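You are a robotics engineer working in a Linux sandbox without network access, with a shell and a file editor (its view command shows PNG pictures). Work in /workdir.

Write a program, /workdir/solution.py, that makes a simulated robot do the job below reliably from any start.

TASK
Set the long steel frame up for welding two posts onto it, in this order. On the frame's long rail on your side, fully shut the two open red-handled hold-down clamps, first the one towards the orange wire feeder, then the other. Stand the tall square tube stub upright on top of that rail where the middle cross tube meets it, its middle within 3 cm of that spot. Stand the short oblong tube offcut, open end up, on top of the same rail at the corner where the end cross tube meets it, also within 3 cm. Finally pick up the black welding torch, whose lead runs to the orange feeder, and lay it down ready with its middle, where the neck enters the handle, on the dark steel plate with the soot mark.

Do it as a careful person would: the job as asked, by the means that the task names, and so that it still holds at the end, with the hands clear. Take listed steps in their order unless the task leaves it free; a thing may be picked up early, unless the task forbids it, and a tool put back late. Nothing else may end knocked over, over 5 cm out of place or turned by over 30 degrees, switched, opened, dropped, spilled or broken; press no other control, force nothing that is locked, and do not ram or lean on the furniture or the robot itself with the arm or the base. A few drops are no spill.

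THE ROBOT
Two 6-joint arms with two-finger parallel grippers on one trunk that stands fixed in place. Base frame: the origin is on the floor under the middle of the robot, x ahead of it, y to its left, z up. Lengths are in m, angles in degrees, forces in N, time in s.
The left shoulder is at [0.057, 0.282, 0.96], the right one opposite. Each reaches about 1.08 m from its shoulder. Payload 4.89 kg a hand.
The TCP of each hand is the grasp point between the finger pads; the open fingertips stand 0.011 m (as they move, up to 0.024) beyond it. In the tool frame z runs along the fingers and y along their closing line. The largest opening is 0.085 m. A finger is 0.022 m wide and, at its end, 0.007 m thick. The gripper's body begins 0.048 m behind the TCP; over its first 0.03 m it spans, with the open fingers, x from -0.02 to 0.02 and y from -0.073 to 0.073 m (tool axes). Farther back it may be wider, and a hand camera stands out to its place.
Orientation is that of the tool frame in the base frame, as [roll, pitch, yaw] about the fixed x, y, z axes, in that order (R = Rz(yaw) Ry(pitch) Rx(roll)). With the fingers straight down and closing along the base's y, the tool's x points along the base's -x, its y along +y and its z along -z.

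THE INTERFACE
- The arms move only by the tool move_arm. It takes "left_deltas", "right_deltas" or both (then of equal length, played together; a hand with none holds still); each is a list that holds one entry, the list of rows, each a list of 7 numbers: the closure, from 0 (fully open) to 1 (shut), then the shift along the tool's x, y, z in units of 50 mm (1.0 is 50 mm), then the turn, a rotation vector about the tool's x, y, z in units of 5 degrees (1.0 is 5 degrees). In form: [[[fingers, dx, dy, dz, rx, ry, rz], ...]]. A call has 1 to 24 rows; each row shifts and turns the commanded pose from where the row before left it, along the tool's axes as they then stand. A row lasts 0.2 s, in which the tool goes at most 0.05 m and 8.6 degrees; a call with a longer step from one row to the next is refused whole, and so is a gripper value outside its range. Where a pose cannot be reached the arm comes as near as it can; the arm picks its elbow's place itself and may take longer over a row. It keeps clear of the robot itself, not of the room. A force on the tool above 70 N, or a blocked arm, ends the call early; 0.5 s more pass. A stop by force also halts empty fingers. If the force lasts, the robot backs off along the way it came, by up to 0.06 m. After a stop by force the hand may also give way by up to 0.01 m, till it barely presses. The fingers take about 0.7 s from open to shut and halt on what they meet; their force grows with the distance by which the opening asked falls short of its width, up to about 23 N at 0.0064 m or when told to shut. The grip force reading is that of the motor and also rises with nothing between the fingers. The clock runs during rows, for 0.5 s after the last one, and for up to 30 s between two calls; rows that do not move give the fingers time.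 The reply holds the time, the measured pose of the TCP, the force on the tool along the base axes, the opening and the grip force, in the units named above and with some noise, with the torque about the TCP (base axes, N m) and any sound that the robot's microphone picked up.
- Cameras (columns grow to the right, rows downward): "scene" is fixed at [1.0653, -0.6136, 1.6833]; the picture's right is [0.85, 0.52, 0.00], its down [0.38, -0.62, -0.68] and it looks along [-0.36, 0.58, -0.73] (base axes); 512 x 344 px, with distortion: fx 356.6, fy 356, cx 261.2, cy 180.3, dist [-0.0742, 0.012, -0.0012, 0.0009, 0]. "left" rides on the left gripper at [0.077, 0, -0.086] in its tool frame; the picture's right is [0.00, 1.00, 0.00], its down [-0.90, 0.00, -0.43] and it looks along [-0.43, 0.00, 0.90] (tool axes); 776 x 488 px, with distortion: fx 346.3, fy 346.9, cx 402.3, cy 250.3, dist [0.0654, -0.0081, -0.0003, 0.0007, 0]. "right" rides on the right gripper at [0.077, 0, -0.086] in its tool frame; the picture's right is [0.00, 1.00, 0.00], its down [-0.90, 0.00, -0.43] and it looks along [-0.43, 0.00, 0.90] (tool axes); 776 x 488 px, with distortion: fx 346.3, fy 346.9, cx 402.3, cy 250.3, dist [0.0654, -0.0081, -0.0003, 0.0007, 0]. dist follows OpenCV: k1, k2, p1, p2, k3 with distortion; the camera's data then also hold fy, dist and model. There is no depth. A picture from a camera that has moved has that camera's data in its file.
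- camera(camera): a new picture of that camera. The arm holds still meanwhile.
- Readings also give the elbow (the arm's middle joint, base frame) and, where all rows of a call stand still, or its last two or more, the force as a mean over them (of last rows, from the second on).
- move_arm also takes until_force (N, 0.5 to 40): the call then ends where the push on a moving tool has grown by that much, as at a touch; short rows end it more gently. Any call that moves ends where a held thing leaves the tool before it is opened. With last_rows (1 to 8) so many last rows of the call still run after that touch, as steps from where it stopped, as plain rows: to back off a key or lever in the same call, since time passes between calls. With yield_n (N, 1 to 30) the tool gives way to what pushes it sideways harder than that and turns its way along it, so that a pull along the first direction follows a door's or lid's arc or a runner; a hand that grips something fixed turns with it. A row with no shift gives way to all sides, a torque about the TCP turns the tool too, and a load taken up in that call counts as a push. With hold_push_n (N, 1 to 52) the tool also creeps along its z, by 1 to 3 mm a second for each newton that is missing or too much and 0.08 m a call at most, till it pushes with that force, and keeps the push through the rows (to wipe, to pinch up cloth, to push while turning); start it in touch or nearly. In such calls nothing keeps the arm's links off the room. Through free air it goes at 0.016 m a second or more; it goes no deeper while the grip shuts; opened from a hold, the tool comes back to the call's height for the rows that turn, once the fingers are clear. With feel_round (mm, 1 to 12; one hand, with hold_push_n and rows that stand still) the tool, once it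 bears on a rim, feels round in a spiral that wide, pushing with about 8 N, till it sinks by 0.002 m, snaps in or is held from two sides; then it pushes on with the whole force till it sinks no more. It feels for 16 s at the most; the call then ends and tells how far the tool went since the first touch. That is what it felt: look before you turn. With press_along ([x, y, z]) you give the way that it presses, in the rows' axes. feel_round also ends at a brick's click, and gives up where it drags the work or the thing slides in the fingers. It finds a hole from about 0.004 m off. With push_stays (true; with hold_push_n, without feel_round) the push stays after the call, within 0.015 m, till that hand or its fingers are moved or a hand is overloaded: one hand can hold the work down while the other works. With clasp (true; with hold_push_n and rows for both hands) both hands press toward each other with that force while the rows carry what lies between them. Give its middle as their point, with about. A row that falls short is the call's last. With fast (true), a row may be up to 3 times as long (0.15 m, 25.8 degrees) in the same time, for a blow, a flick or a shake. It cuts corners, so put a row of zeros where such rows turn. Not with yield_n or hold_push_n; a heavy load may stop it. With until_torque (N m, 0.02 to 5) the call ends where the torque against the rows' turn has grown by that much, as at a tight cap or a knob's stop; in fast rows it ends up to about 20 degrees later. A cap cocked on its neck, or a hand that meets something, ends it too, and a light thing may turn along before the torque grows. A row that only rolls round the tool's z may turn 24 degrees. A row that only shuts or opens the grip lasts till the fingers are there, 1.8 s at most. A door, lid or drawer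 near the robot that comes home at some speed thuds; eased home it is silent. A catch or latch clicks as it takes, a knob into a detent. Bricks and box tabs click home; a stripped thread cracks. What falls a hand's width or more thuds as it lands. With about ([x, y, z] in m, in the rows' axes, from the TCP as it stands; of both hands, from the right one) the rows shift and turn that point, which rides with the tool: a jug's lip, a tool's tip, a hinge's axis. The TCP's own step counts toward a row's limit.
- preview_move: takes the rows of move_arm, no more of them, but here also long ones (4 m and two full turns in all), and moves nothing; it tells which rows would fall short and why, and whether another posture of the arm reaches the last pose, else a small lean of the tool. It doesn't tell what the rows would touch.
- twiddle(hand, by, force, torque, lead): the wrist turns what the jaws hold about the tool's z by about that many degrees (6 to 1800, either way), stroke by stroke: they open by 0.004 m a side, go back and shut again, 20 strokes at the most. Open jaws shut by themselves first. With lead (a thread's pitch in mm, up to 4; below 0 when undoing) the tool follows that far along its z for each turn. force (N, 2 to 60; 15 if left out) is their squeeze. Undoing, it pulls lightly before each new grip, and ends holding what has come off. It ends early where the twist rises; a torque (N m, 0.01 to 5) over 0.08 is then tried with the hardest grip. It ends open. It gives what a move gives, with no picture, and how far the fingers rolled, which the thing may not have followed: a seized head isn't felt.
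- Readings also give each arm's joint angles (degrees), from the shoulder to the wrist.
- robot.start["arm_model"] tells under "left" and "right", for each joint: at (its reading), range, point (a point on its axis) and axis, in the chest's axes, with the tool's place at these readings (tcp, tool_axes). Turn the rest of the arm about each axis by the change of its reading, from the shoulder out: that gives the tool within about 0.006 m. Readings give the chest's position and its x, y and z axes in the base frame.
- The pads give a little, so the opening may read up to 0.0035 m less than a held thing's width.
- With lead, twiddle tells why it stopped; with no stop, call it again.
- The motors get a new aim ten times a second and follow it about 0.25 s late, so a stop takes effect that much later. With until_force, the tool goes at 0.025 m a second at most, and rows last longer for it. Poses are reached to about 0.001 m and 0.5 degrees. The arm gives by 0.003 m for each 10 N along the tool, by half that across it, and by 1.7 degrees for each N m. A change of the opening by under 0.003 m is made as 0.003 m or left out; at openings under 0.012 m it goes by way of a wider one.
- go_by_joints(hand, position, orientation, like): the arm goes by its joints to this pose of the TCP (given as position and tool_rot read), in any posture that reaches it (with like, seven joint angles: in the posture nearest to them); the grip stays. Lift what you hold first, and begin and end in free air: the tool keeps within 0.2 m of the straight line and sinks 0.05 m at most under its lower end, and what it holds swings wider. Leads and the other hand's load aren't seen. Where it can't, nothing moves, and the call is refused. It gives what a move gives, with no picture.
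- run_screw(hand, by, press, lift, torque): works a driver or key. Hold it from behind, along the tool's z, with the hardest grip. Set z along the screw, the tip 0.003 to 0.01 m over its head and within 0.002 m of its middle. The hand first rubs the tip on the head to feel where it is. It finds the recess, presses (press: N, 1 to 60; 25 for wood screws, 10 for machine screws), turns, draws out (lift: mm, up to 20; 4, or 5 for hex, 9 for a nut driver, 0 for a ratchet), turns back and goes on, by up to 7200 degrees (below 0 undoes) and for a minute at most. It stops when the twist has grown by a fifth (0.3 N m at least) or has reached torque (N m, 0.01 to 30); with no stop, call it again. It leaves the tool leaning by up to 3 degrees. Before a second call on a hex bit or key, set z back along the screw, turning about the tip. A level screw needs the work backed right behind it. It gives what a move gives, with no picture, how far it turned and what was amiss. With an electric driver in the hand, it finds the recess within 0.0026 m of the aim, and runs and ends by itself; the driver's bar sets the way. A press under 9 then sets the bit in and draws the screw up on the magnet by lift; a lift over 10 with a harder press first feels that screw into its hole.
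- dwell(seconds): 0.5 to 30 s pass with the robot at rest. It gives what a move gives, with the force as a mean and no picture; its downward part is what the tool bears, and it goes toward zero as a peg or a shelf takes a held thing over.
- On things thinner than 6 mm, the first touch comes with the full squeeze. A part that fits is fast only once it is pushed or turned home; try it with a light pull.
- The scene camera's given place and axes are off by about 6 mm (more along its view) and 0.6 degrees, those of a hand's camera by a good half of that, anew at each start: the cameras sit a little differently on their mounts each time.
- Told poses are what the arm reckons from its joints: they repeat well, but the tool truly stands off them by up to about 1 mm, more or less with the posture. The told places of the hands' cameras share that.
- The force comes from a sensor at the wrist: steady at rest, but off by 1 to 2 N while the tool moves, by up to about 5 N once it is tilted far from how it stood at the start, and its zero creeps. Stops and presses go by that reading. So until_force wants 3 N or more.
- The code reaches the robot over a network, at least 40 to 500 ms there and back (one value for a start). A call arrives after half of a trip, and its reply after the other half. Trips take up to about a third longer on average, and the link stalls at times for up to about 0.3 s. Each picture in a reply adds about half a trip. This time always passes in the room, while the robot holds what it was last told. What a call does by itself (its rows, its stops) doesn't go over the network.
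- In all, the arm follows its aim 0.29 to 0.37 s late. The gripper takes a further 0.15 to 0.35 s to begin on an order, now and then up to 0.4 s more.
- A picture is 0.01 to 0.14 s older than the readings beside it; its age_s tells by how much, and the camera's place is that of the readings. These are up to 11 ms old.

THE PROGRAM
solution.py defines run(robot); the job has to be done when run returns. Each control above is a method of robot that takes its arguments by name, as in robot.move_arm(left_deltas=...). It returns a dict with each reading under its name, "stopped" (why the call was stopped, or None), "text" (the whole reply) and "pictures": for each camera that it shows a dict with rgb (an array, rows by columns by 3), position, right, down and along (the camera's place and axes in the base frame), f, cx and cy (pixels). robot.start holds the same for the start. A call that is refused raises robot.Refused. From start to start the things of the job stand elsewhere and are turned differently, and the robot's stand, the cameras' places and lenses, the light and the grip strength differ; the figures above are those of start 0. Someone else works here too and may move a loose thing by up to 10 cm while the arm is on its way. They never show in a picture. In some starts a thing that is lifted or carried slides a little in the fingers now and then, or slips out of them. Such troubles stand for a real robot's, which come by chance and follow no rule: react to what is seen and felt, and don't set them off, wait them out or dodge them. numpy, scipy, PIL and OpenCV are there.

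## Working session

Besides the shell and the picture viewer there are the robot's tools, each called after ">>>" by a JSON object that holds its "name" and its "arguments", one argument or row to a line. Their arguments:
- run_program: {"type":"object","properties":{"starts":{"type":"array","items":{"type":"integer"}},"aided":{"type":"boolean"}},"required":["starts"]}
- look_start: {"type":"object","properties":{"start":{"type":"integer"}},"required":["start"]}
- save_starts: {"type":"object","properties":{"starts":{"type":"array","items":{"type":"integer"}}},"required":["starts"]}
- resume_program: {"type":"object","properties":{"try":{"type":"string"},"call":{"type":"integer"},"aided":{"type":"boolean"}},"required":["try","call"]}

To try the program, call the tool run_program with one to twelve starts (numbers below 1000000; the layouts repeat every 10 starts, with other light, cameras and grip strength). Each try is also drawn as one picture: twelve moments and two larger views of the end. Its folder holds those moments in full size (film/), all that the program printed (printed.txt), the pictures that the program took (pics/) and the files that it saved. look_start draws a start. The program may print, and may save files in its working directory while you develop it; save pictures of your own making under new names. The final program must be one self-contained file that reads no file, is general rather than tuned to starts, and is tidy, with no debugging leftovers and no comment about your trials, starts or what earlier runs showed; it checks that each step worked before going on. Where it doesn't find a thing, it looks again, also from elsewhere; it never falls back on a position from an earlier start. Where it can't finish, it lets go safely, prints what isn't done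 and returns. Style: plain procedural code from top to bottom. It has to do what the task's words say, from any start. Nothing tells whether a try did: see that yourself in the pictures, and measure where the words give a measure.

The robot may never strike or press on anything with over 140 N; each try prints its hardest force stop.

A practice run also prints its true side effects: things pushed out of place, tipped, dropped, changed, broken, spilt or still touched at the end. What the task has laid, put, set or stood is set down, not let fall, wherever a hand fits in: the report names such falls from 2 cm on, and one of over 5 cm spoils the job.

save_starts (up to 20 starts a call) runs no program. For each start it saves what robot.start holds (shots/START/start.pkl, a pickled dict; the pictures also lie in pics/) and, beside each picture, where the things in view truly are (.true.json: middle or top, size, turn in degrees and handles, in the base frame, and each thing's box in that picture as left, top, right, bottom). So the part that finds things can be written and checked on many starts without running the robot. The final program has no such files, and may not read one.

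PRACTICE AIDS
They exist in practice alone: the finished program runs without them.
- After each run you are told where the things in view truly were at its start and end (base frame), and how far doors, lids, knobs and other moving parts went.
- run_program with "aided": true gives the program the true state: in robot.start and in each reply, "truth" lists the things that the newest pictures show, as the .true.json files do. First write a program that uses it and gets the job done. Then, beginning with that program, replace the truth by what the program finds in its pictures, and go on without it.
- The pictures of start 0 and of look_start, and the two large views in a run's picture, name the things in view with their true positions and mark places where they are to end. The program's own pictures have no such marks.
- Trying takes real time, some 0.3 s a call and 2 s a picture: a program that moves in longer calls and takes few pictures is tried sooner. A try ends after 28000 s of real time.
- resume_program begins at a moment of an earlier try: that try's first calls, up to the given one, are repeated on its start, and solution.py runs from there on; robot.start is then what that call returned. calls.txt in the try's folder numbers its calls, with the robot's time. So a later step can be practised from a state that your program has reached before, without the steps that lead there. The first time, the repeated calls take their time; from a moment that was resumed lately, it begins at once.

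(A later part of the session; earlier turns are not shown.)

View /workdir/v/s0.png

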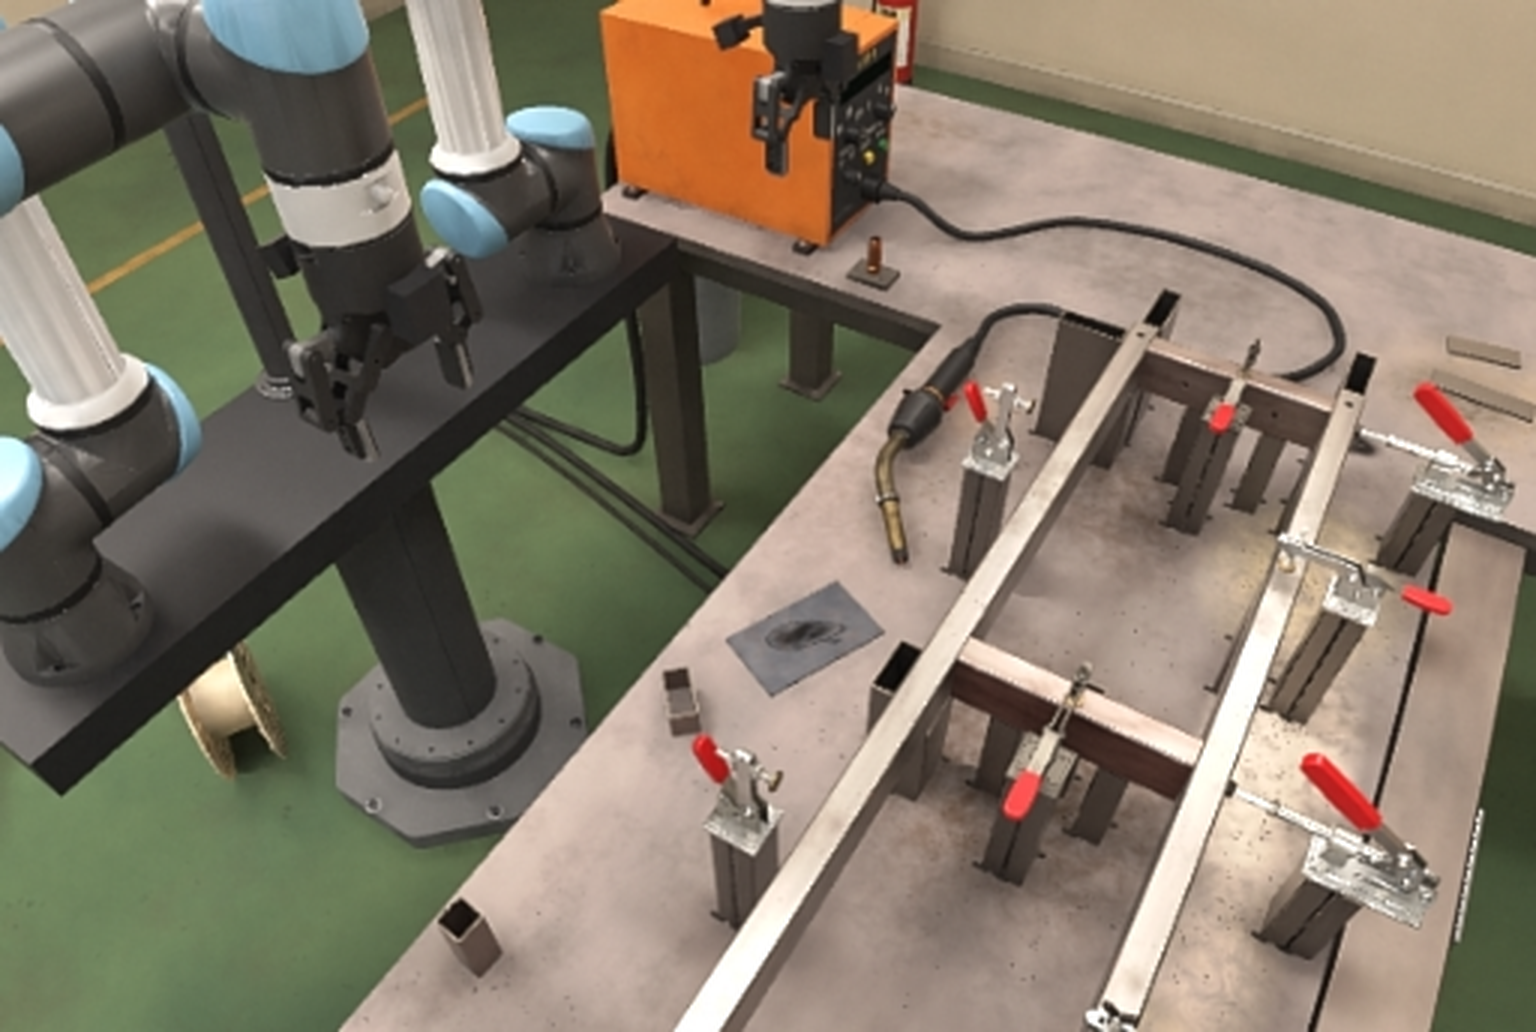

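View /workdir/v/scenes0.png

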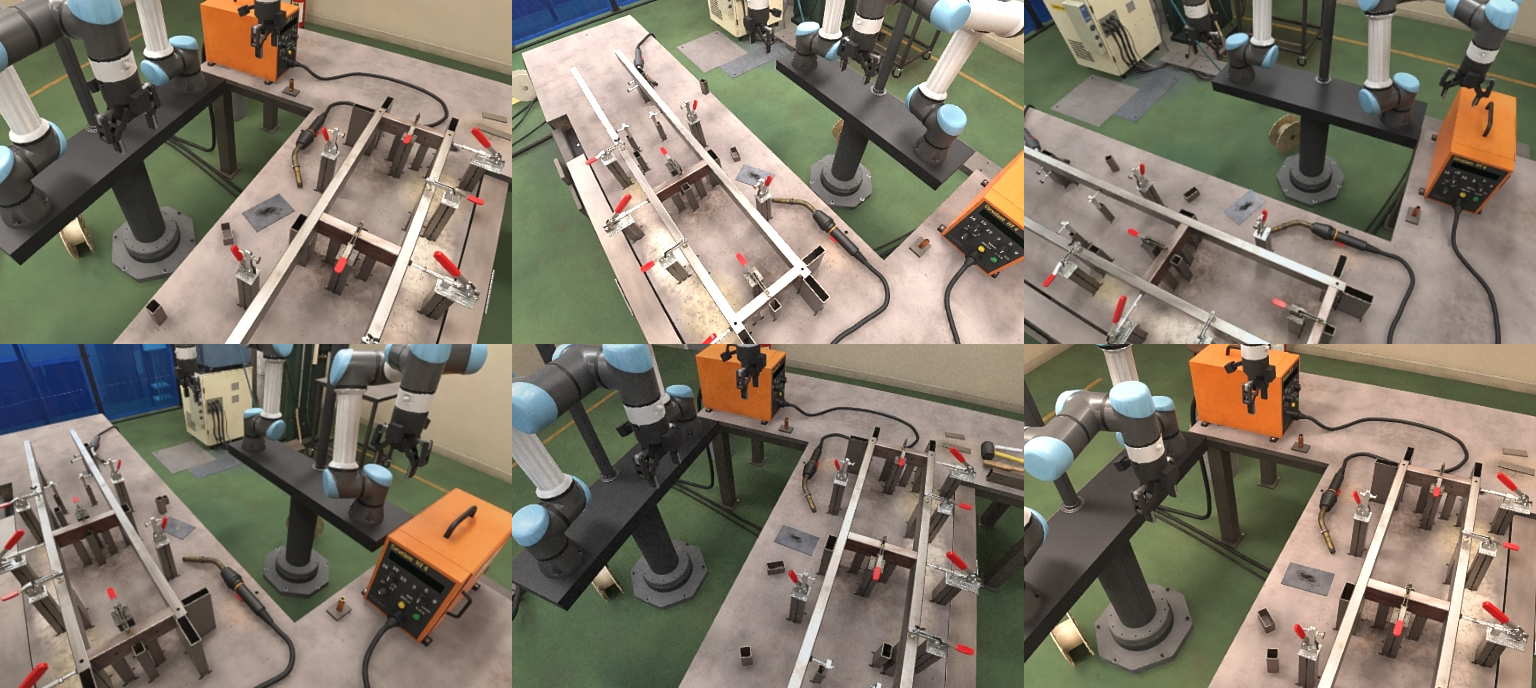

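View /workdir/v/scenes1.png

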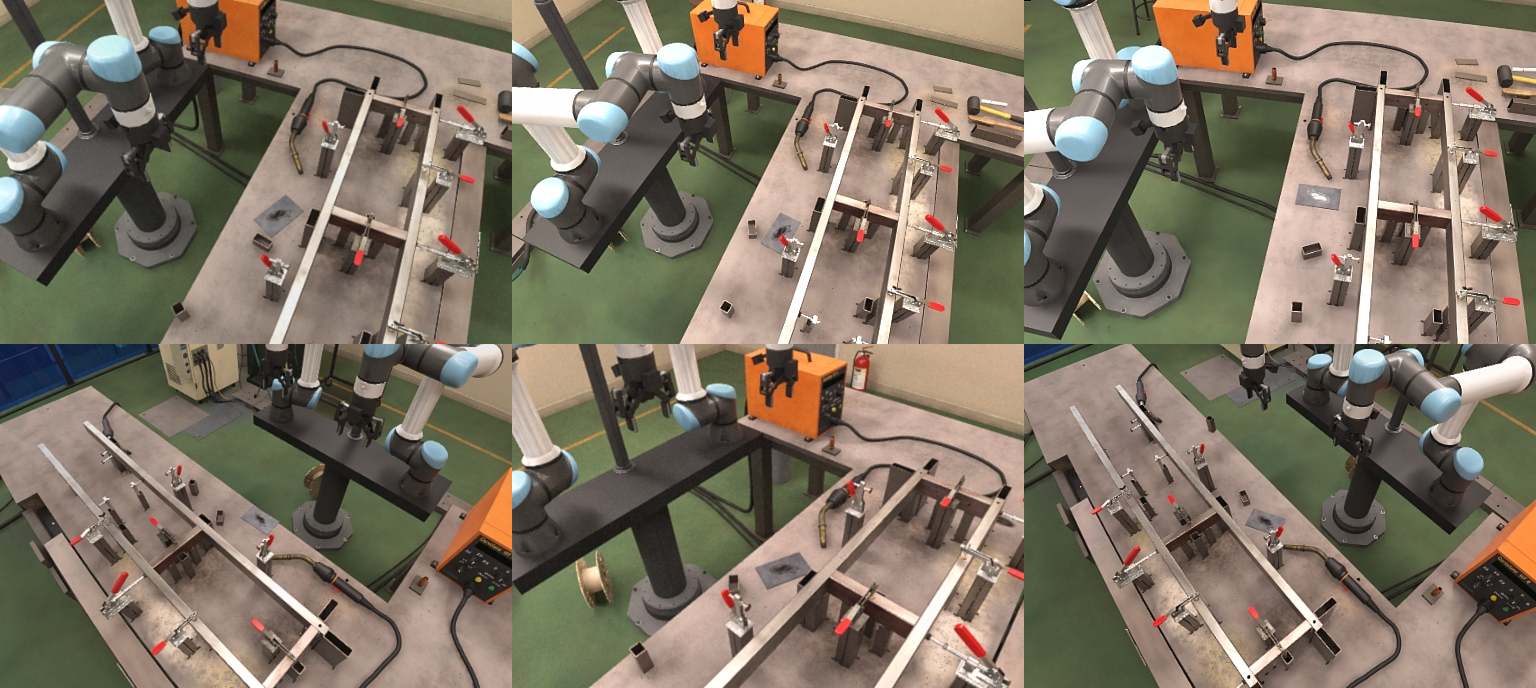

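```bash
cd /workdir; cat > tr.py <<'E'
import json,pickle
def truth(s):
    T={}
    for c in ['scene','right','left']:
        for t in json.load(open(f'/workdir/shots/{s}/pics/000_{c}.true.json'))['things']:
            T.setdefault(t['name'],t)
    return T
def start(s): return pickle.load(open(f'/workdir/shots/{s}/start.pkl','rb'))
E
python3 -c "
from tr import *
names=set()
for s in range(20): names|=set(truth(s))
for n in sorted(names):
    print(n)
    for s in range(20):
        t=truth(s).get(n)
        if t and (s<12): print('  ',s,{k:v for k,v in t.items() if k not in('name','box','moves','shut_open')})
for s in range(20):
    d=start(s); print(s,d['left_position'],d['right_position'],d['chest position'],d['pictures']['scene']['position'],d['pictures']['scene']['along'],d['pictures']['left']['f'])
"
```

```text
black welding torch
   0 {'centre': [0.707, 0.364, 0.773], 'size': [0.224, 0.06, 0.394], 'yaw': 44.0, 'tilt': 103, 'foot_top_z': [0.66, 0.885], 'handles': [[0.664, 0.482, 0.783]]}
   1 {'centre': [0.707, 0.364, 0.773], 'size': [0.224, 0.06, 0.394], 'yaw': 44.0, 'tilt': 103, 'foot_top_z': [0.66, 0.885], 'handles': [[0.664, 0.482, 0.783]]}
   2 {'centre': [0.807, 0.314, 0.773], 'size': [0.224, 0.06, 0.394], 'yaw': 44.0, 'tilt': 103, 'foot_top_z': [0.66, 0.885], 'handles': [[0.764, 0.432, 0.783]]}
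   3 {'centre': [0.757, 0.364, 0.773], 'size': [0.224, 0.06, 0.394], 'yaw': 44.0, 'tilt': 103, 'foot_top_z': [0.66, 0.885], 'handles': [[0.714, 0.482, 0.783]]}
   4 {'centre': [0.757, 0.364, 0.773], 'size': [0.224, 0.06, 0.394], 'yaw': 44.0, 'tilt': 103, 'foot_top_z': [0.66, 0.885], 'handles': [[0.714, 0.482, 0.783]]}
   5 {'centre': [0.807, 0.364, 0.773], 'size': [0.224, 0.06, 0.394], 'yaw': 44.0, 'tilt': 103, 'foot_top_z': [0.66, 0.885], 'handles': [[0.764, 0.482, 0.783]]}
   6 {'centre': [0.707, 0.364, 0.773], 'size': [0.224, 0.06, 0.394], 'yaw': 44.0, 'tilt': 103, 'foot_top_z': [0.66, 0.885], 'handles': [[0.664, 0.482, 0.783]]}
   7 {'centre': [0.707, 0.364, 0.773], 'size': [0.224, 0.06, 0.394], 'yaw': 44.0, 'tilt': 103, 'foot_top_z': [0.66, 0.885], 'handles': [[0.664, 0.482, 0.783]]}
   8 {'centre': [0.807, 0.364, 0.773], 'size': [0.224, 0.06, 0.394], 'yaw': 44.0, 'tilt': 103, 'foot_top_z': [0.66, 0.885], 'handles': [[0.764, 0.482, 0.783]]}
   9 {'centre': [0.757, 0.364, 0.773], 'size': [0.224, 0.06, 0.394], 'yaw': 44.0, 'tilt': 103, 'foot_top_z': [0.66, 0.885], 'handles': [[0.714, 0.482, 0.783]]}
   10 {'centre': [0.707, 0.364, 0.773], 'size': [0.224, 0.06, 0.394], 'yaw': 44.0, 'tilt': 103, 'foot_top_z': [0.66, 0.885], 'handles': [[0.664, 0.482, 0.783]]}
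   11 {'centre': [0.707, 0.364, 0.773], 'size': [0.224, 0.06, 0.394], 'yaw': 44.0, 'tilt': 103, 'foot_top_z': [0.66, 0.885], 'handles': [[0.664, 0.482, 0.783]]}
new gas nozzle
nozzle peg
orange wire feeder door
   2 {'centre': [0.232, 0.848, 0.919], 'handles': [[0.375, 0.879, 0.92]], 'axis': [0.0, 0.0, 1.0], 'pivot': [0.047, 0.85, 0.91], 'now': 0.0}
orange wire feeder gas test key
   3 {'centre': [0.412, 0.851, 0.875], 'handles': [[0.417, 0.851, 0.875]], 'axis': [-1.0, 0.0, 0.0], 'now': -0.0}
orange wire feeder inch key
   3 {'centre': [0.412, 0.803, 0.875], 'handles': [[0.417, 0.803, 0.875]], 'axis': [-1.0, 0.0, 0.0], 'now': -0.0}
orange wire feeder trigger mode switch
   2 {'centre': [0.468, 0.69, 0.872], 'handles': [[0.472, 0.69, 0.872]], 'axis': [-1.0, 0.0, 0.0], 'pivot': [0.456, 0.69, 0.872], 'now': -35.0}
   3 {'centre': [0.418, 0.74, 0.872], 'handles': [[0.422, 0.74, 0.872]], 'axis': [-1.0, 0.0, 0.0], 'pivot': [0.406, 0.74, 0.872], 'now': -35.0}
orange wire feeder volts dial
   2 {'centre': [0.468, 0.692, 0.94], 'handles': [[0.472, 0.692, 0.94]], 'axis': [-1.0, 0.0, 0.0], 'pivot': [0.456, 0.692, 0.94], 'now': -0.0}
   3 {'centre': [0.418, 0.742, 0.94], 'handles': [[0.422, 0.742, 0.94]], 'axis': [-1.0, 0.0, 0.0], 'pivot': [0.406, 0.742, 0.94], 'now': -0.0}
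orange wire feeder wire speed dial
   2 {'centre': [0.468, 0.787, 0.94], 'handles': [[0.472, 0.787, 0.94]], 'axis': [-1.0, 0.0, 0.0], 'pivot': [0.456, 0.787, 0.94], 'now': -0.0}
   3 {'centre': [0.418, 0.837, 0.94], 'handles': [[0.422, 0.837, 0.94]], 'axis': [-1.0, 0.0, 0.0], 'pivot': [0.406, 0.837, 0.94], 'now': -0.0}
part-welded steel frame
   0 {'centre': [0.999, -0.256, 0.91], 'size': [0.24, 1.511, 0.06], 'yaw': 180.0, 'tilt': 0, 'foot_top_z': [0.88, 0.94]}
   1 {'centre': [0.999, -0.256, 0.91], 'size': [0.24, 1.511, 0.06], 'yaw': 180.0, 'tilt': 0, 'foot_top_z': [0.88, 0.94]}
   2 {'centre': [1.099, -0.306, 0.91], 'size': [0.24, 1.511, 0.06], 'yaw': 180.0, 'tilt': 0, 'foot_top_z': [0.88, 0.94]}
   3 {'centre': [1.049, -0.256, 0.91], 'size': [0.24, 1.511, 0.06], 'yaw': 180.0, 'tilt': 0, 'foot_top_z': [0.88, 0.94]}
   4 {'centre': [1.049, -0.256, 0.91], 'size': [0.24, 1.511, 0.06], 'yaw': 180.0, 'tilt': 0, 'foot_top_z': [0.88, 0.94]}
   5 {'centre': [1.099, -0.256, 0.91], 'size': [0.24, 1.511, 0.06], 'yaw': 180.0, 'tilt': 0, 'foot_top_z': [0.88, 0.94]}
   6 {'centre': [0.999, -0.256, 0.91], 'size': [0.24, 1.511, 0.06], 'yaw': 180.0, 'tilt': 0, 'foot_top_z': [0.88, 0.94]}
   7 {'centre': [0.999, -0.256, 0.91], 'size': [0.24, 1.511, 0.06], 'yaw': 180.0, 'tilt': 0, 'foot_top_z': [0.88, 0.94]}
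   8 {'centre': [1.099, -0.256, 0.91], 'size': [0.24, 1.511, 0.06], 'yaw': 180.0, 'tilt': 0, 'foot_top_z': [0.88, 0.94]}
   9 {'centre': [1.049, -0.255, 0.91], 'size': [0.24, 1.511, 0.06], 'yaw': -180.0, 'tilt': 0, 'foot_top_z': [0.88, 0.94]}
   10 {'centre': [0.999, -0.256, 0.91], 'size': [0.24, 1.511, 0.06], 'yaw': 180.0, 'tilt': 0, 'foot_top_z': [0.88, 0.94]}
   11 {'centre': [0.999, -0.256, 0.91], 'size': [0.24, 1.511, 0.06], 'yaw': 180.0, 'tilt': 0, 'foot_top_z': [0.88, 0.94]}
plain rail far clamp
   0 {'centre': [0.811, -0.284, 0.984], 'handles': [[0.803, -0.284, 1.0]], 'axis': [0.0, 1.0, 0.0], 'pivot': [0.819, -0.284, 0.956], 'now': 62.0}
   1 {'centre': [0.811, -0.284, 0.984], 'handles': [[0.803, -0.284, 1.0]], 'axis': [0.0, 1.0, 0.0], 'pivot': [0.819, -0.284, 0.956], 'now': 62.0}
   2 {'centre': [0.911, -0.334, 0.984], 'handles': [[0.903, -0.334, 1.0]], 'axis': [0.0, 1.0, 0.0], 'pivot': [0.919, -0.334, 0.956], 'now': 62.0}
   3 {'centre': [0.861, -0.284, 0.984], 'handles': [[0.853, -0.284, 1.0]], 'axis': [0.0, 1.0, 0.0], 'pivot': [0.869, -0.284, 0.956], 'now': 62.0}
   4 {'centre': [0.861, -0.284, 0.984], 'handles': [[0.853, -0.284, 1.0]], 'axis': [0.0, 1.0, 0.0], 'pivot': [0.869, -0.284, 0.956], 'now': 62.0}
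   5 {'centre': [0.911, -0.284, 0.984], 'handles': [[0.903, -0.284, 1.0]], 'axis': [0.0, 1.0, 0.0], 'pivot': [0.919, -0.284, 0.956], 'now': 62.0}
   6 {'centre': [0.811, -0.284, 0.984], 'handles': [[0.803, -0.284, 1.0]], 'axis': [0.0, 1.0, 0.0], 'pivot': [0.819, -0.284, 0.956], 'now': 62.0}
   7 {'centre': [0.811, -0.284, 0.984], 'handles': [[0.803, -0.284, 1.0]], 'axis': [0.0, 1.0, 0.0], 'pivot': [0.819, -0.284, 0.956], 'now': 62.0}
   8 {'centre': [0.911, -0.284, 0.984], 'handles': [[0.903, -0.284, 1.0]], 'axis': [0.0, 1.0, 0.0], 'pivot': [0.919, -0.284, 0.956], 'now': 62.0}
   9 {'centre': [0.861, -0.284, 0.984], 'handles': [[0.853, -0.284, 1.0]], 'axis': [0.0, 1.0, 0.0], 'pivot': [0.869, -0.284, 0.956], 'now': 62.0}
   10 {'centre': [0.811, -0.284, 0.984], 'handles': [[0.803, -0.284, 1.0]], 'axis': [0.0, 1.0, 0.0], 'pivot': [0.819, -0.284, 0.956], 'now': 62.0}
   11 {'centre': [0.811, -0.284, 0.984], 'handles': [[0.803, -0.284, 1.0]], 'axis': [0.0, 1.0, 0.0], 'pivot': [0.819, -0.284, 0.956], 'now': 62.0}
plain rail far clamp bar
   0 {'centre': [0.84, -0.284, 0.996], 'axis': [0.0, -1.0, 0.0], 'pivot': [0.843, -0.284, 0.96], 'now': 90.0}
   1 {'centre': [0.84, -0.284, 0.996], 'axis': [0.0, -1.0, 0.0], 'pivot': [0.843, -0.284, 0.96], 'now': 90.0}
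   3 {'centre': [0.89, -0.284, 0.996], 'axis': [0.0, -1.0, 0.0], 'pivot': [0.893, -0.284, 0.96], 'now': 90.0}
   4 {'centre': [0.89, -0.284, 0.996], 'axis': [0.0, -1.0, 0.0], 'pivot': [0.893, -0.284, 0.96], 'now': 90.0}
   6 {'centre': [0.84, -0.284, 0.996], 'axis': [0.0, -1.0, 0.0], 'pivot': [0.843, -0.284, 0.96], 'now': 90.0}
   7 {'centre': [0.84, -0.284, 0.996], 'axis': [0.0, -1.0, 0.0], 'pivot': [0.843, -0.284, 0.96], 'now': 90.0}
   11 {'centre': [0.84, -0.284, 0.996], 'axis': [0.0, -1.0, 0.0], 'pivot': [0.843, -0.284, 0.96], 'now': 90.0}
plain rail near clamp
   0 {'centre': [0.807, 0.197, 0.984], 'handles': [[0.799, 0.197, 1.0]], 'axis': [0.0, 1.0, 0.0], 'pivot': [0.815, 0.197, 0.956], 'now': 62.0}
   1 {'centre': [0.807, 0.197, 0.984], 'handles': [[0.799, 0.197, 1.0]], 'axis': [0.0, 1.0, 0.0], 'pivot': [0.815, 0.197, 0.956], 'now': 62.0}
   2 {'centre': [0.907, 0.147, 0.984], 'handles': [[0.899, 0.147, 1.0]], 'axis': [0.0, 1.0, 0.0], 'pivot': [0.915, 0.147, 0.956], 'now': 62.0}
   3 {'centre': [0.857, 0.197, 0.984], 'handles': [[0.849, 0.197, 1.0]], 'axis': [0.0, 1.0, 0.0], 'pivot': [0.865, 0.197, 0.956], 'now': 62.0}
   4 {'centre': [0.857, 0.197, 0.984], 'handles': [[0.849, 0.197, 1.0]], 'axis': [0.0, 1.0, 0.0], 'pivot': [0.865, 0.197, 0.956], 'now': 62.0}
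   5 {'centre': [0.907, 0.197, 0.984], 'handles': [[0.899, 0.197, 1.0]], 'axis': [0.0, 1.0, 0.0], 'pivot': [0.915, 0.197, 0.956], 'now': 62.0}
   6 {'centre': [0.807, 0.197, 0.984], 'handles': [[0.799, 0.197, 1.0]], 'axis': [0.0, 1.0, 0.0], 'pivot': [0.815, 0.197, 0.956], 'now': 62.0}
   7 {'centre': [0.807, 0.197, 0.984], 'handles': [[0.799, 0.197, 1.0]], 'axis': [0.0, 1.0, 0.0], 'pivot': [0.815, 0.197, 0.956], 'now': 62.0}
   8 {'centre': [0.907, 0.197, 0.984], 'handles': [[0.899, 0.197, 1.0]], 'axis': [0.0, 1.0, 0.0], 'pivot': [0.915, 0.197, 0.956], 'now': 62.0}
   9 {'centre': [0.857, 0.197, 0.984], 'handles': [[0.849, 0.197, 1.0]], 'axis': [0.0, 1.0, 0.0], 'pivot': [0.865, 0.197, 0.956], 'now': 62.0}
   10 {'centre': [0.807, 0.197, 0.984], 'handles': [[0.799, 0.197, 1.0]], 'axis': [0.0, 1.0, 0.0], 'pivot': [0.815, 0.197, 0.956], 'now': 62.0}
   11 {'centre': [0.807, 0.197, 0.984], 'handles': [[0.799, 0.197, 1.0]], 'axis': [0.0, 1.0, 0.0], 'pivot': [0.815, 0.197, 0.956], 'now': 62.0}
plain rail near clamp bar
   0 {'centre': [0.837, 0.197, 0.996], 'axis': [0.0, -1.0, 0.0], 'pivot': [0.839, 0.197, 0.96], 'now': 90.0}
   4 {'centre': [0.887, 0.197, 0.996], 'axis': [0.0, -1.0, 0.0], 'pivot': [0.889, 0.197, 0.96], 'now': 90.0}
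   5 {'centre': [0.937, 0.197, 0.996], 'axis': [0.0, -1.0, 0.0], 'pivot': [0.939, 0.197, 0.96], 'now': 90.0}
   6 {'centre': [0.837, 0.197, 0.996], 'axis': [0.0, -1.0, 0.0], 'pivot': [0.839, 0.197, 0.96], 'now': 90.0}
   9 {'centre': [0.887, 0.197, 0.996], 'axis': [0.0, -1.0, 0.0], 'pivot': [0.889, 0.197, 0.96], 'now': 90.0}
   10 {'centre': [0.837, 0.197, 0.996], 'axis': [0.0, -1.0, 0.0], 'pivot': [0.839, 0.197, 0.96], 'now': 90.0}
   11 {'centre': [0.837, 0.197, 0.996], 'axis': [0.0, -1.0, 0.0], 'pivot': [0.839, 0.197, 0.96], 'now': 90.0}
square tube stub
   0 {'centre': [0.653, -0.445, 0.8], 'size': [0.03, 0.03, 0.08], 'yaw': 85.0, 'tilt': 0, 'foot_top_z': [0.76, 0.84]}
   1 {'centre': [0.617, -0.602, 0.8], 'size': [0.03, 0.03, 0.08], 'yaw': 18.0, 'tilt': 0, 'foot_top_z': [0.76, 0.84]}
   2 {'centre': [0.838, -0.648, 0.8], 'size': [0.03, 0.03, 0.08], 'yaw': -131.0, 'tilt': 0, 'foot_top_z': [0.76, 0.84]}
   3 {'centre': [0.753, -0.175, 0.8], 'size': [0.03, 0.03, 0.08], 'yaw': 19.0, 'tilt': 0, 'foot_top_z': [0.76, 0.84]}
   4 {'centre': [0.792, -0.466, 0.8], 'size': [0.03, 0.03, 0.08], 'yaw': -62.0, 'tilt': 0, 'foot_top_z': [0.76, 0.84]}
   5 {'centre': [0.832, -0.284, 0.8], 'size': [0.03, 0.03, 0.08], 'yaw': -71.0, 'tilt': 0, 'foot_top_z': [0.76, 0.84]}
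   6 {'centre': [0.616, -0.447, 0.8], 'size': [0.03, 0.03, 0.08], 'yaw': 148.0, 'tilt': 0, 'foot_top_z': [0.76, 0.84]}
   7 {'centre': [0.697, -0.483, 0.8], 'size': [0.03, 0.03, 0.08], 'yaw': -98.0, 'tilt': 0, 'foot_top_z': [0.76, 0.84]}
   8 {'centre': [0.823, -0.361, 0.8], 'size': [0.03, 0.03, 0.08], 'yaw': 97.0, 'tilt': 0, 'foot_top_z': [0.76, 0.84]}
   9 {'centre': [0.786, -0.339, 0.8], 'size': [0.03, 0.03, 0.08], 'yaw': -63.0, 'tilt': 0, 'foot_top_z': [0.76, 0.84]}
   10 {'centre': [0.653, -0.445, 0.8], 'size': [0.03, 0.03, 0.08], 'yaw': 85.0, 'tilt': 0, 'foot_top_z': [0.76, 0.84]}
   11 {'centre': [0.617, -0.602, 0.8], 'size': [0.03, 0.03, 0.08], 'yaw': 18.0, 'tilt': 0, 'foot_top_z': [0.76, 0.84]}
tube offcut
   0 {'centre': [0.656, -0.139, 0.777], 'size': [0.03, 0.06, 0.035], 'yaw': -135.0, 'tilt': 0, 'foot_top_z': [0.76, 0.795]}
   1 {'centre': [0.742, -0.128, 0.777], 'size': [0.03, 0.06, 0.035], 'yaw': 165.0, 'tilt': 0, 'foot_top_z': [0.76, 0.795]}
   2 {'centre': [0.822, -0.241, 0.777], 'size': [0.03, 0.06, 0.035], 'yaw': 71.0, 'tilt': 0, 'foot_top_z': [0.76, 0.795]}
   3 {'centre': [0.727, -0.239, 0.777], 'size': [0.03, 0.06, 0.035], 'yaw': 87.0, 'tilt': 0, 'foot_top_z': [0.76, 0.795]}
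   4 {'centre': [0.758, -0.151, 0.777], 'size': [0.03, 0.06, 0.035], 'yaw': -58.0, 'tilt': 0, 'foot_top_z': [0.76, 0.795]}
   5 {'centre': [0.759, -0.165, 0.777], 'size': [0.03, 0.06, 0.035], 'yaw': -131.0, 'tilt': 0, 'foot_top_z': [0.76, 0.795]}
   6 {'centre': [0.737, -0.152, 0.777], 'size': [0.03, 0.06, 0.035], 'yaw': -99.0, 'tilt': 0, 'foot_top_z': [0.76, 0.795]}
   7 {'centre': [0.655, -0.188, 0.777], 'size': [0.03, 0.06, 0.035], 'yaw': -154.0, 'tilt': 0, 'foot_top_z': [0.76, 0.795]}
   8 {'centre': [0.834, -0.148, 0.777], 'size': [0.03, 0.06, 0.035], 'yaw': 117.0, 'tilt': 0, 'foot_top_z': [0.76, 0.795]}
   9 {'centre': [0.81, -0.13, 0.777], 'size': [0.03, 0.06, 0.035], 'yaw': 132.0, 'tilt': 0, 'foot_top_z': [0.76, 0.795]}
   10 {'centre': [0.656, -0.139, 0.777], 'size': [0.03, 0.06, 0.035], 'yaw': -135.0, 'tilt': 0, 'foot_top_z': [0.76, 0.795]}
   11 {'centre': [0.742, -0.128, 0.777], 'size': [0.03, 0.06, 0.035], 'yaw': 165.0, 'tilt': 0, 'foot_top_z': [0.76, 0.795]}
used gas nozzle
   0 {'centre': [0.74, 0.179, 0.774], 'size': [0.021, 0.021, 0.056], 'yaw': 44.0, 'tilt': 103, 'foot_top_z': [0.754, 0.794]}
wide test plate
   0 {'centre': [0.716, 0.01, 0.762], 'size': [0.15, 0.09, 0.004], 'yaw': -115.0, 'tilt': 0, 'foot_top_z': [0.76, 0.764]}
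   1 {'centre': [0.74, 0.019, 0.762], 'size': [0.15, 0.09, 0.004], 'yaw': -60.0, 'tilt': 0, 'foot_top_z': [0.76, 0.764]}
   2 {'centre': [0.776, -0.017, 0.762], 'size': [0.15, 0.09, 0.004], 'yaw': 161.0, 'tilt': 0, 'foot_top_z': [0.76, 0.764]}
   3 {'centre': [0.75, -0.038, 0.762], 'size': [0.15, 0.09, 0.004], 'yaw': -66.0, 'tilt': 0, 'foot_top_z': [0.76, 0.764]}
   4 {'centre': [0.784, 0.002, 0.762], 'size': [0.15, 0.09, 0.004], 'yaw': 177.0, 'tilt': 0, 'foot_top_z': [0.76, 0.764]}
   5 {'centre': [0.815, 0.031, 0.762], 'size': [0.15, 0.09, 0.004], 'yaw': -177.0, 'tilt': 0, 'foot_top_z': [0.76, 0.764]}
   6 {'centre': [0.745, -0.032, 0.762], 'size': [0.15, 0.09, 0.004], 'yaw': -115.0, 'tilt': 0, 'foot_top_z': [0.76, 0.764]}
   7 {'centre': [0.758, -0.156, 0.762], 'size': [0.15, 0.09, 0.004], 'yaw': -99.0, 'tilt': 0, 'foot_top_z': [0.76, 0.764]}
   8 {'centre': [0.825, 0.077, 0.762], 'size': [0.15, 0.09, 0.004], 'yaw': 0.0, 'tilt': 0, 'foot_top_z': [0.76, 0.764]}
   9 {'centre': [0.689, -0.002, 0.762], 'size': [0.15, 0.09, 0.004], 'yaw': -85.0, 'tilt': 0, 'foot_top_z': [0.76, 0.764]}
   10 {'centre': [0.716, 0.01, 0.762], 'size': [0.15, 0.09, 0.004], 'yaw': -115.0, 'tilt': 0, 'foot_top_z': [0.76, 0.764]}
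   11 {'centre': [0.74, 0.019, 0.762], 'size': [0.15, 0.09, 0.004], 'yaw': -60.0, 'tilt': 0, 'foot_top_z': [0.76, 0.764]}
0 [0.5485, 0.2748, 1.1692] [0.5467, -0.2601, 1.2061] [-0.0002, -0.0002, 0.9598] [ 1.0653 -0.6136  1.6833] [-0.3564  0.582  -0.7309] 346.3
1 [0.4402, 0.1772, 1.2344] [0.5194, -0.2113, 1.1796] [0.0001, -0.0, 0.9601] [1.1175 0.6243 1.7912] [-0.3539 -0.4408 -0.8249] 346.3
2 [0.3946, 0.5916, 1.227] [0.4841, -0.2826, 1.2169] [0.0001, 0.0001, 0.96] [1.3478 0.4261 1.8803] [-0.5419 -0.234  -0.8072] 346.3
3 [0.3705, 0.6221, 1.2301] [0.5078, -0.2377, 1.218] [0.0001, 0.0, 0.96] [1.0403 0.9366 1.5841] [-0.4577 -0.6121 -0.6449] 346.3
4 [0.5113, 0.2295, 1.1905] [0.5033, -0.2461, 1.2089] [-0.0001, -0.0002, 0.9601] [ 0.9505 -0.6904  1.7046] [-0.2337  0.5937 -0.77  ] 346.3
5 [0.5567, 0.2773, 1.1933] [0.5261, -0.1945, 1.1801] [0.0, 0.0001, 0.96] [ 1.0872 -0.7832  1.89  ] [-0.2635  0.6359 -0.7254] 346.3
6 [0.4542, 0.1367, 1.2101] [0.5098, -0.2326, 1.1754] [0.0003, 0.0001, 0.96] [ 0.9316 -0.5737  1.7829] [-0.2308  0.522  -0.8211] 346.3
7 [0.4343, 0.1925, 1.2347] [0.5275, -0.1904, 1.1703] [0.0001, 0.0002, 0.96] [ 0.8912 -0.6194  1.7877] [-0.1989  0.5364 -0.8202] 346.3
8 [0.5097, 0.2334, 1.2029] [0.5179, -0.2141, 1.2112] [0.0001, 0.0001, 0.9599] [ 0.882  -0.8233  1.9821] [-0.1205  0.6068 -0.7856] 346.3
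9 [0.5125, 0.2268, 1.2254] [0.4511, -0.149, 1.2168] [0.0001, -0.0, 0.9597] [1.2271 0.504  1.7616] [-0.4246 -0.3924 -0.8159] 346.3
10 [0.4991, 0.2552, 1.1492] [0.4495, -0.1511, 1.2273] [-0.0, -0.0001, 0.9602] [ 1.1891 -0.5809  1.6275] [-0.4724  0.574  -0.6689] 346.3
11 [0.5274, 0.189, 1.1791] [0.5658, -0.2285, 1.1319] [-0.0001, 0.0001, 0.9599] [1.0911 0.5767 1.8396] [-0.3175 -0.3881 -0.8652] 346.3
12 [0.5818, 0.2159, 1.1479] [0.5039, -0.2453, 1.2258] [-0.0002, 0.0, 0.96] [ 1.0256 -0.992   1.5578] [-0.2435  0.7375 -0.6299] 346.3
13 [0.4955, 0.2621, 1.2277] [0.522, -0.2046, 1.1951] [-0.0, -0.0001, 0.9601] [1.2688 0.5456 1.6864] [-0.4764 -0.4254 -0.7694] 346.3
14 [0.5165, 0.218, 1.19] [0.4935, -0.2654, 1.1799] [-0.0001, -0.0, 0.96] [ 1.5219 -0.0971  1.6676] [-0.76    0.1698 -0.6274] 346.3
15 [0.3679, 0.6235, 1.1934] [0.5239, -0.1986, 1.1879] [-0.0, 0.0002, 0.9601] [1.4548 0.5498 1.5948] [-0.6866 -0.3241 -0.6508] 346.3
16 [0.5056, 0.2429, 1.2102] [0.5018, -0.2486, 1.1339] [0.0, 0.0, 0.9599] [1.1549 0.8247 1.5188] [-0.4379 -0.6444 -0.6269] 346.3
17 [0.4383, 0.1798, 1.221] [0.5705, -0.2754, 1.1832] [0.0, -0.0001, 0.96] [0.7633 0.6919 1.8347] [-0.1046 -0.4984 -0.8606] 346.3
18 [0.3823, 0.6194, 1.1692] [0.5, -0.2531, 1.2038] [-0.0001, -0.0001, 0.9601] [1.0195 0.8957 1.6489] [-0.4029 -0.5823 -0.7061] 346.3
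19 [0.4937, 0.2654, 1.2006] [0.4421, -0.1704, 1.2183] [0.0001, 0.0001, 0.9599] [0.9888 0.708  1.7571] [-0.2593 -0.5105 -0.8198] 346.3
```

```bash
cd /workdir; cat > kin.py <<'E'
import numpy as np
from scipy.spatial.transform import Rotation as Rot
def axrot(a,deg):
    a=np.asarray(a,float); a=a/np.linalg.norm(a); t=np.radians(deg)
    K=np.array([[0,-a[2],a[1]],[a[2],0,-a[0]],[-a[1],a[0],0]])
    return np.eye(3)+np.sin(t)*K+(1-np.cos(t))*K@K
J=[0,1,3,4,5,6]
class Arm:
    def __init__(s,st,hand):
        m=st['arm_model'][hand]; C=np.array(st['chest axes']).T; c=np.array(st['chest position'])
        s.at=np.array(m['at'])[J]; s.rng=np.array(m['range'])[J]
        s.pt=np.array(m['point'])[J]@C.T+c; s.ax=np.array(m['axis'])[J]@C.T
        s.tcp=C@np.array(m['tcp'])+c; s.R0=C@np.array(m['tool_axes']).T
    def fk(s,q):
        R=np.eye(3); t=np.zeros(3); P=[];A=[]
        for i in range(6):
            P.append(R@s.pt[i]+t); A.append(R@s.ax[i])
            Ri=axrot(s.ax[i],q[i]-s.at[i]); t=R@(s.pt[i]-Ri@s.pt[i])+t; R=R@Ri
        return R@s.tcp+t,R@s.R0,np.array(P),np.array(A)
    def ik(s,p,R,q=None,n=60):
        q=np.array(s.at if q is None else q,float)
        for _ in range(n):
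            x,Rx,P,A=s.fk(q)
            e=np.r_[p-x,0.3*Rot.from_matrix(R@Rx.T).as_rotvec()]
            if np.linalg.norm(e)<2e-4: return q,True
            Jm=np.r_[np.cross(A,x-P).T,0.3*A.T]
            d=np.degrees(Jm.T@np.linalg.solve(Jm@Jm.T+1e-4*np.eye(6),e))
            d*=min(1,15/np.abs(d).max()); q=np.clip(q+d,s.rng[:,0],s.rng[:,1])
        return q,False
def tool(az,tilt,roll=0):
    D=np.diag([-1.,1,-1])
    return axrot([0,0,1],az)@axrot([0,1,0],-tilt)@D@axrot([0,0,1],roll)
E
python3 -c "
from kin import *; from tr import *
np.set_printoptions(precision=3,suppress=True)
st=start(0); L=Arm(st,'left'); R=Arm(st,'right')
st2=start(2); print(L.fk(np.array(st2['left_joint angles'])[J])[:2],st2['left_position'])
print(tool(0,30))
def scan(name,A,p,azs,tilts=(0,10,20,30,40,50,60,75,90)):
    print(name,p)
    for az in azs:
        out=[]
        for t in tilts:
            q,ok=A.ik(np.array(p),tool(az,t)); out.append('%3d/%4d'%(q[2],q[4]) if ok else '   --   ')
        print('  az',az,' '.join(out))
scan('stub goal R',R,[0.995,-0.05,1.02],[0,20,45])
scan('stub goal R',R,[0.895,-0.05,1.02],[0,20,45])
scan('offcut goal L',L,[0.995,0.47,0.98],[0,20,-20])
scan('offcut pick L',L,[0.822,-0.241,0.78],[0,-20,-40,-60,-80])
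scan('near clamp L',L,[0.9,0.147,1.03],[0])
scan('far clamp R',R,[0.9,-0.284,1.03],[0])
scan('stub pick R',R,[0.617,-0.602,0.82],[-60,-45,-20,0,20,45,60])
scan('stub pick R',R,[0.838,-0.648,0.82],[-60,-45,-20,0,20,45,60])
scan('torch put L',L,[0.82,-0.05,0.79],[0,-20,20])
"
```

```text
(array([0.394, 0.592, 1.227]), array([[-1.   ,  0.001,  0.001],
       [ 0.001,  1.   ,  0.004],
       [-0.001,  0.004, -1.   ]])) [0.3946, 0.5916, 1.227]
[[-0.866  0.     0.5  ]
 [ 0.     1.     0.   ]
 [-0.5    0.    -0.866]]
stub goal R [0.995, -0.05, 1.02]
  az 0    --       --       --       --     26/ 100  37/ 102  43/ 105  44/ 107  36/ 108
  az 20    --       --       --       --     32/  85  43/  84  49/  83  51/  82  45/  81
  az 45    --       --       --       --     26/  67  39/  62  45/  57  45/  51  35/  49
stub goal R [0.895, -0.05, 1.02]
  az 0    --      3/  92  36/  95  50/  98  59/ 101  66/ 104  70/ 107  70/ 109  65/ 110
  az 20    --     11/  89  39/  88  53/  87  63/  86  70/  85  74/  84  76/  84  72/  83
  az 45    --      5/  84  36/  79  51/  73  61/  68  68/  62  72/  57  73/  52  66/  50
offcut goal L [0.995, 0.47, 0.98]
  az 0    --       --     35/  85  50/  83  60/  81  67/  79  70/  77  71/  75  65/  74
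  az 20    --       --     33/  93  48/  94  58/  96  64/  98  68/  99  68/ 101  62/ 101
  az -20    --       --     31/  78  47/  73  57/  67  64/  61  67/  56  67/  50  58/  48
offcut pick L [0.822, -0.241, 0.78]
  az 0    --       --       --       --     20/ 113  24/ 119  22/ 124    --       --   
  az -20    --       --       --     23/  97  35/ 100  39/ 102  40/ 104  31/ 106    --   
  az -40    --       --       --     29/  86  40/  84  45/  83  46/  82  40/  81  19/  81
  az -60    --       --       --     26/  75  37/  70  43/  65  43/  61  35/  56    --   
  az -80    --       --       --     10/  66  27/  58  33/  50  33/  43  14/  34    --   
near clamp L [0.9, 0.147, 1.03]
  az 0    --     29/  91  47/  93  59/  95  68/  97  74/  98  78/ 100  80/ 102  76/ 102
far clamp R [0.9, -0.284, 1.03]
  az 0  20/  89  43/  90  58/  90  69/  90  77/  90  83/  90  87/  90  89/  90  85/  90
stub pick R [0.617, -0.602, 0.82]
  az -60 107/  89 113/  95 118/ 100 122/ 106 124/ 113 125/ 119 124/ 125 118/ 133 108/ 135
  az -45 107/  89 114/  92 120/  95 125/  98 128/ 101 130/ 105 129/ 108 124/ 111    --   
  az -20 107/  89 115/  87 122/  85 128/  82 132/  80 134/  77 134/  74 130/  71    --   
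  az 0 107/  89 115/  84 121/  78 127/  71 131/  64 134/  57 134/  50 129/  41    --   
  az 20 107/  89 113/  81 119/  73 124/  63 127/  53 130/  44 131/  34 127/  20 110/  12
  az 45 107/  89 111/  80 114/  70 116/  60 118/  50 119/  40 119/  31 117/  18    --   
  az 60 107/  89 109/  80 110/  70 110/  60 110/  52 109/  43 107/  36 102/  28    --   
stub pick R [0.838, -0.648, 0.82]
  az -60  60/  89  68/  95  75/ 102  80/ 108  83/ 115  85/ 121  84/ 127  77/ 134  65/ 136
  az -45  60/  89  70/  93  78/  97  84/ 101  88/ 104  90/ 108  90/ 111  85/ 115  76/ 116
  az -20  60/  89  71/  88  80/  87  87/  86  92/  85  95/  84  96/  83  92/  82  84/  81
  az 0  60/  89  71/  85  79/  80  86/  75  91/  70  94/  65  95/  60  91/  55  82/  53
  az 20  60/  89  69/  82  77/  74  83/  66  87/  58  90/  49  91/  42  85/  32  71/  28
  az 45  60/  89  65/  80  70/  70  74/  60  77/  50  79/  40  80/  30  80/  15  46/   1
  az 60  60/  89  62/  80  64/  70  66/  60  67/  50  67/  40  66/  31  61/  19    --   
torch put L [0.82, -0.05, 0.79]
  az 0  31/  89  46/  94  56/  98  64/ 102  68/ 107  70/ 111  70/ 115  64/ 119  51/ 121
  az -20  31/  89  48/  90  59/  91  68/  91  73/  92  76/  92  76/  93  72/  94  62/  94
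  az 20  31/  89  42/  97  50/ 104  56/ 112  60/ 119  61/ 127  59/ 134  49/ 142  21/ 145
```

```bash
cd /workdir; python3 -c "
from PIL import Image
W=Image.new('RGB',(776*2,488*2))
for i,(s,c) in enumerate([(2,'right'),(2,'left'),(5,'right'),(5,'left')]):
    W.paste(Image.open(f'shots/{s}/pics/000_{c}.png'),((i%2)*776,(i//2)*488))
W.save('v/a.png')
"
```

```text
(no output)
```

View /workdir/v/a.png

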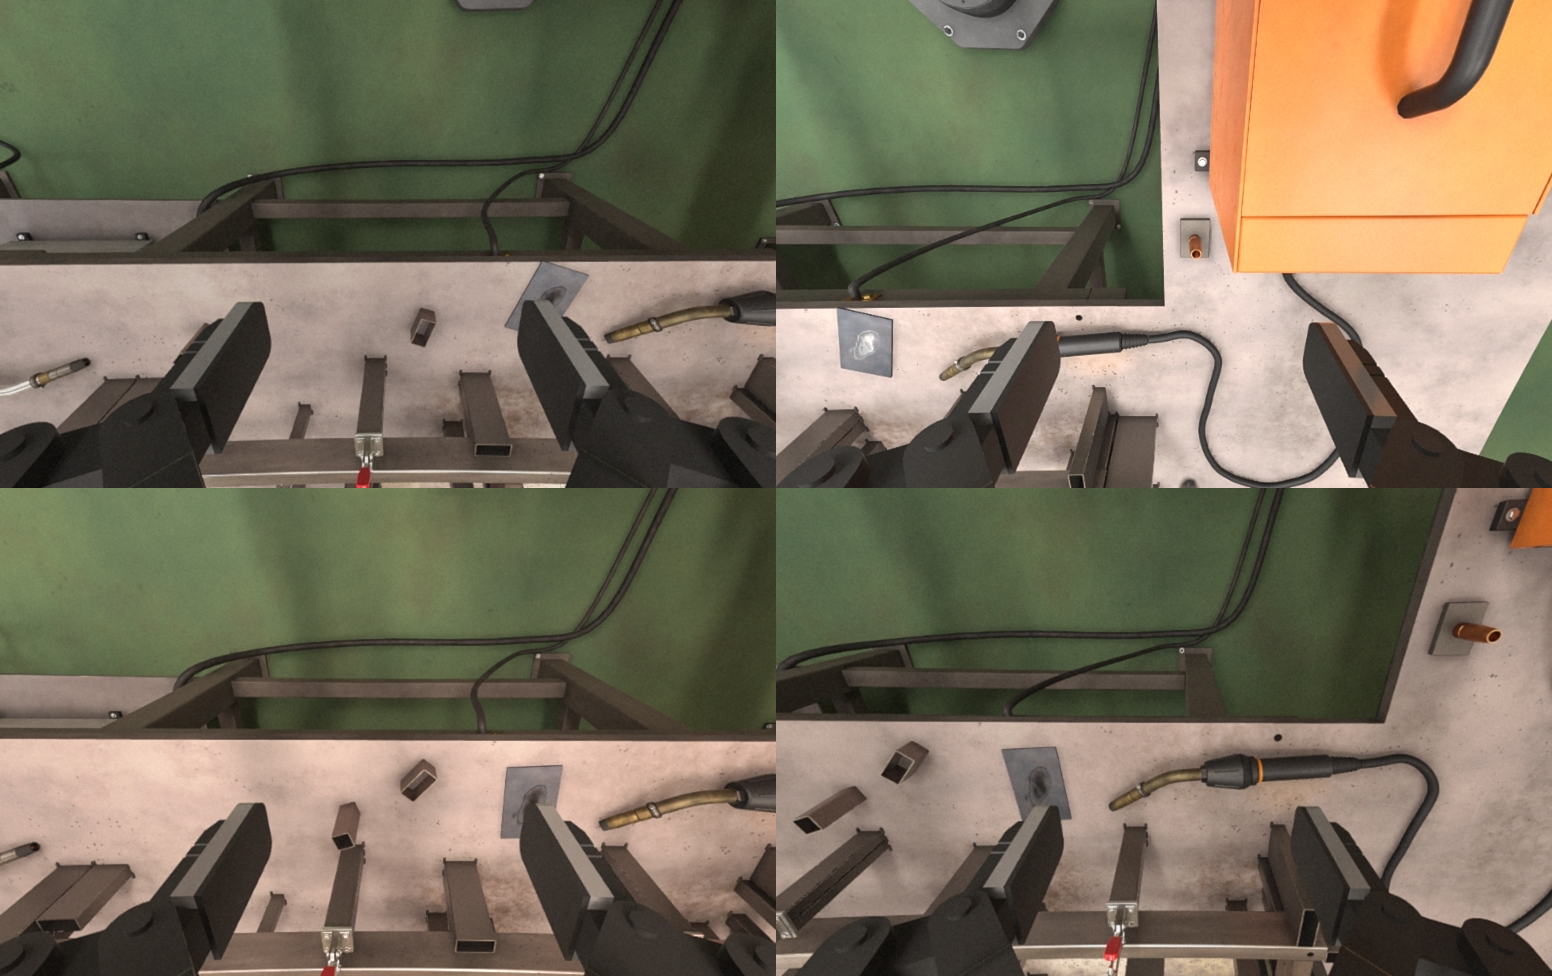

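```bash
cd /workdir; cat > base_x.py <<'E'
import numpy as np, pickle
from scipy.spatial.transform import Rotation as Rot
np.set_printoptions(precision=4,suppress=True,linewidth=160)
S={}
def axrot(a,deg):
    return Rot.from_rotvec(np.asarray(a,float)/np.linalg.norm(a)*np.radians(deg)).as_matrix()
def tool(az,tilt,roll=0):
    return axrot([0,0,1],az)@axrot([0,1,0],-tilt)@np.diag([-1.,1,-1])@axrot([0,0,1],roll)
def pose(hand):
    r=S['r']; return np.array(r[hand+'_position']),Rot.from_euler('xyz',r[hand+'_tool_rot'],degrees=True).as_matrix()
def rows_to(p0,R0,way,grip,step=0.045,turn=8):
    rows=[]
    for p1,R1 in way:
        p1=np.array(p1,float); w=Rot.from_matrix(R0.T@R1).as_rotvec()
        n=max(1,int(np.ceil(max(np.linalg.norm(p1-p0)/step,np.degrees(np.linalg.norm(w))/turn))))
        for i in range(n):
            Ri=R0@Rot.from_rotvec(w*i/n).as_matrix()
            rows.append([grip,*(Ri.T@(p1-p0)/n/0.05),*(np.degrees(w)/n/5)])
        p0,R0=p1,R1
    return [[float(v) for v in r] for r in rows]
def go(robot,hand,way,grip=0,step=0.045,turn=8,**kw):
    rows=rows_to(*pose(hand),way,grip,step,turn)
    for i in range(0,len(rows),24):
        r=robot.move_arm(**{hand+'_deltas':[rows[i:i+24]]},**kw); S['r']=r
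        if r['stopped']: break
    p,R=pose(hand)
    print(hand,'t',r['time'],'pos',p,'err',p-way[-1][0],'rot',np.degrees(Rot.from_matrix(R@way[-1][1].T).as_rotvec()).round(1),'F',r[hand+'_wrist_force'],'T',r[hand+'_wrist_torque'],'w',r[hand+'_width'],'stop',r['stopped'],list(r['pictures']))
    return r
def find(name,r=None):
    for t in (r or S['r']).get('truth',[]):
        if t['name']==name: return t
E
cat base_x.py > solution.py; cat >> solution.py <<'E'
def run(robot):
    S['r']=robot.start
    print(type(robot.start['truth']), str(robot.start['truth'])[:300])
    r=go(robot,'left',[([0.70,0.25,1.22],tool(0,15))]); print(r['text'])
    r=robot.camera(camera='left'); print(r['text'], r.keys())
    go(robot,'right',[([0.70,-0.3,1.22],tool(0,15))])
    robot.camera(camera='right')
    go(robot,'left',[([0.74,0.197,1.08],tool(0,30))],grip=0)
    robot.camera(camera='left')
    go(robot,'right',[([0.74,-0.3,1.2],tool(60,40)),([0.80,-0.37,1.06],tool(90,55))])
    robot.camera(camera='right')
    go(robot,'right',[([0.80,-0.37,1.2],tool(90,55)),([0.74,-0.1,1.15],tool(90,85))])
    robot.camera(camera='right')
    robot.camera(camera='scene')
    go(robot,'right',[([0.70,-0.3,1.22],tool(45,45)),([0.85,-0.05,1.10],tool(20,30))])
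    robot.camera(camera='right')
    go(robot,'left',[([0.74,0.3,1.2],tool(0,30)),([0.85,0.47,1.10],tool(0,20))],grip=0)
    robot.camera(camera='left')
    go(robot,'left',[([0.68,0.40,1.1],tool(0,0)),([0.68,0.40,0.93],tool(0,0))],grip=0)
    robot.camera(camera='left')
E
```

```text
(no output)
```

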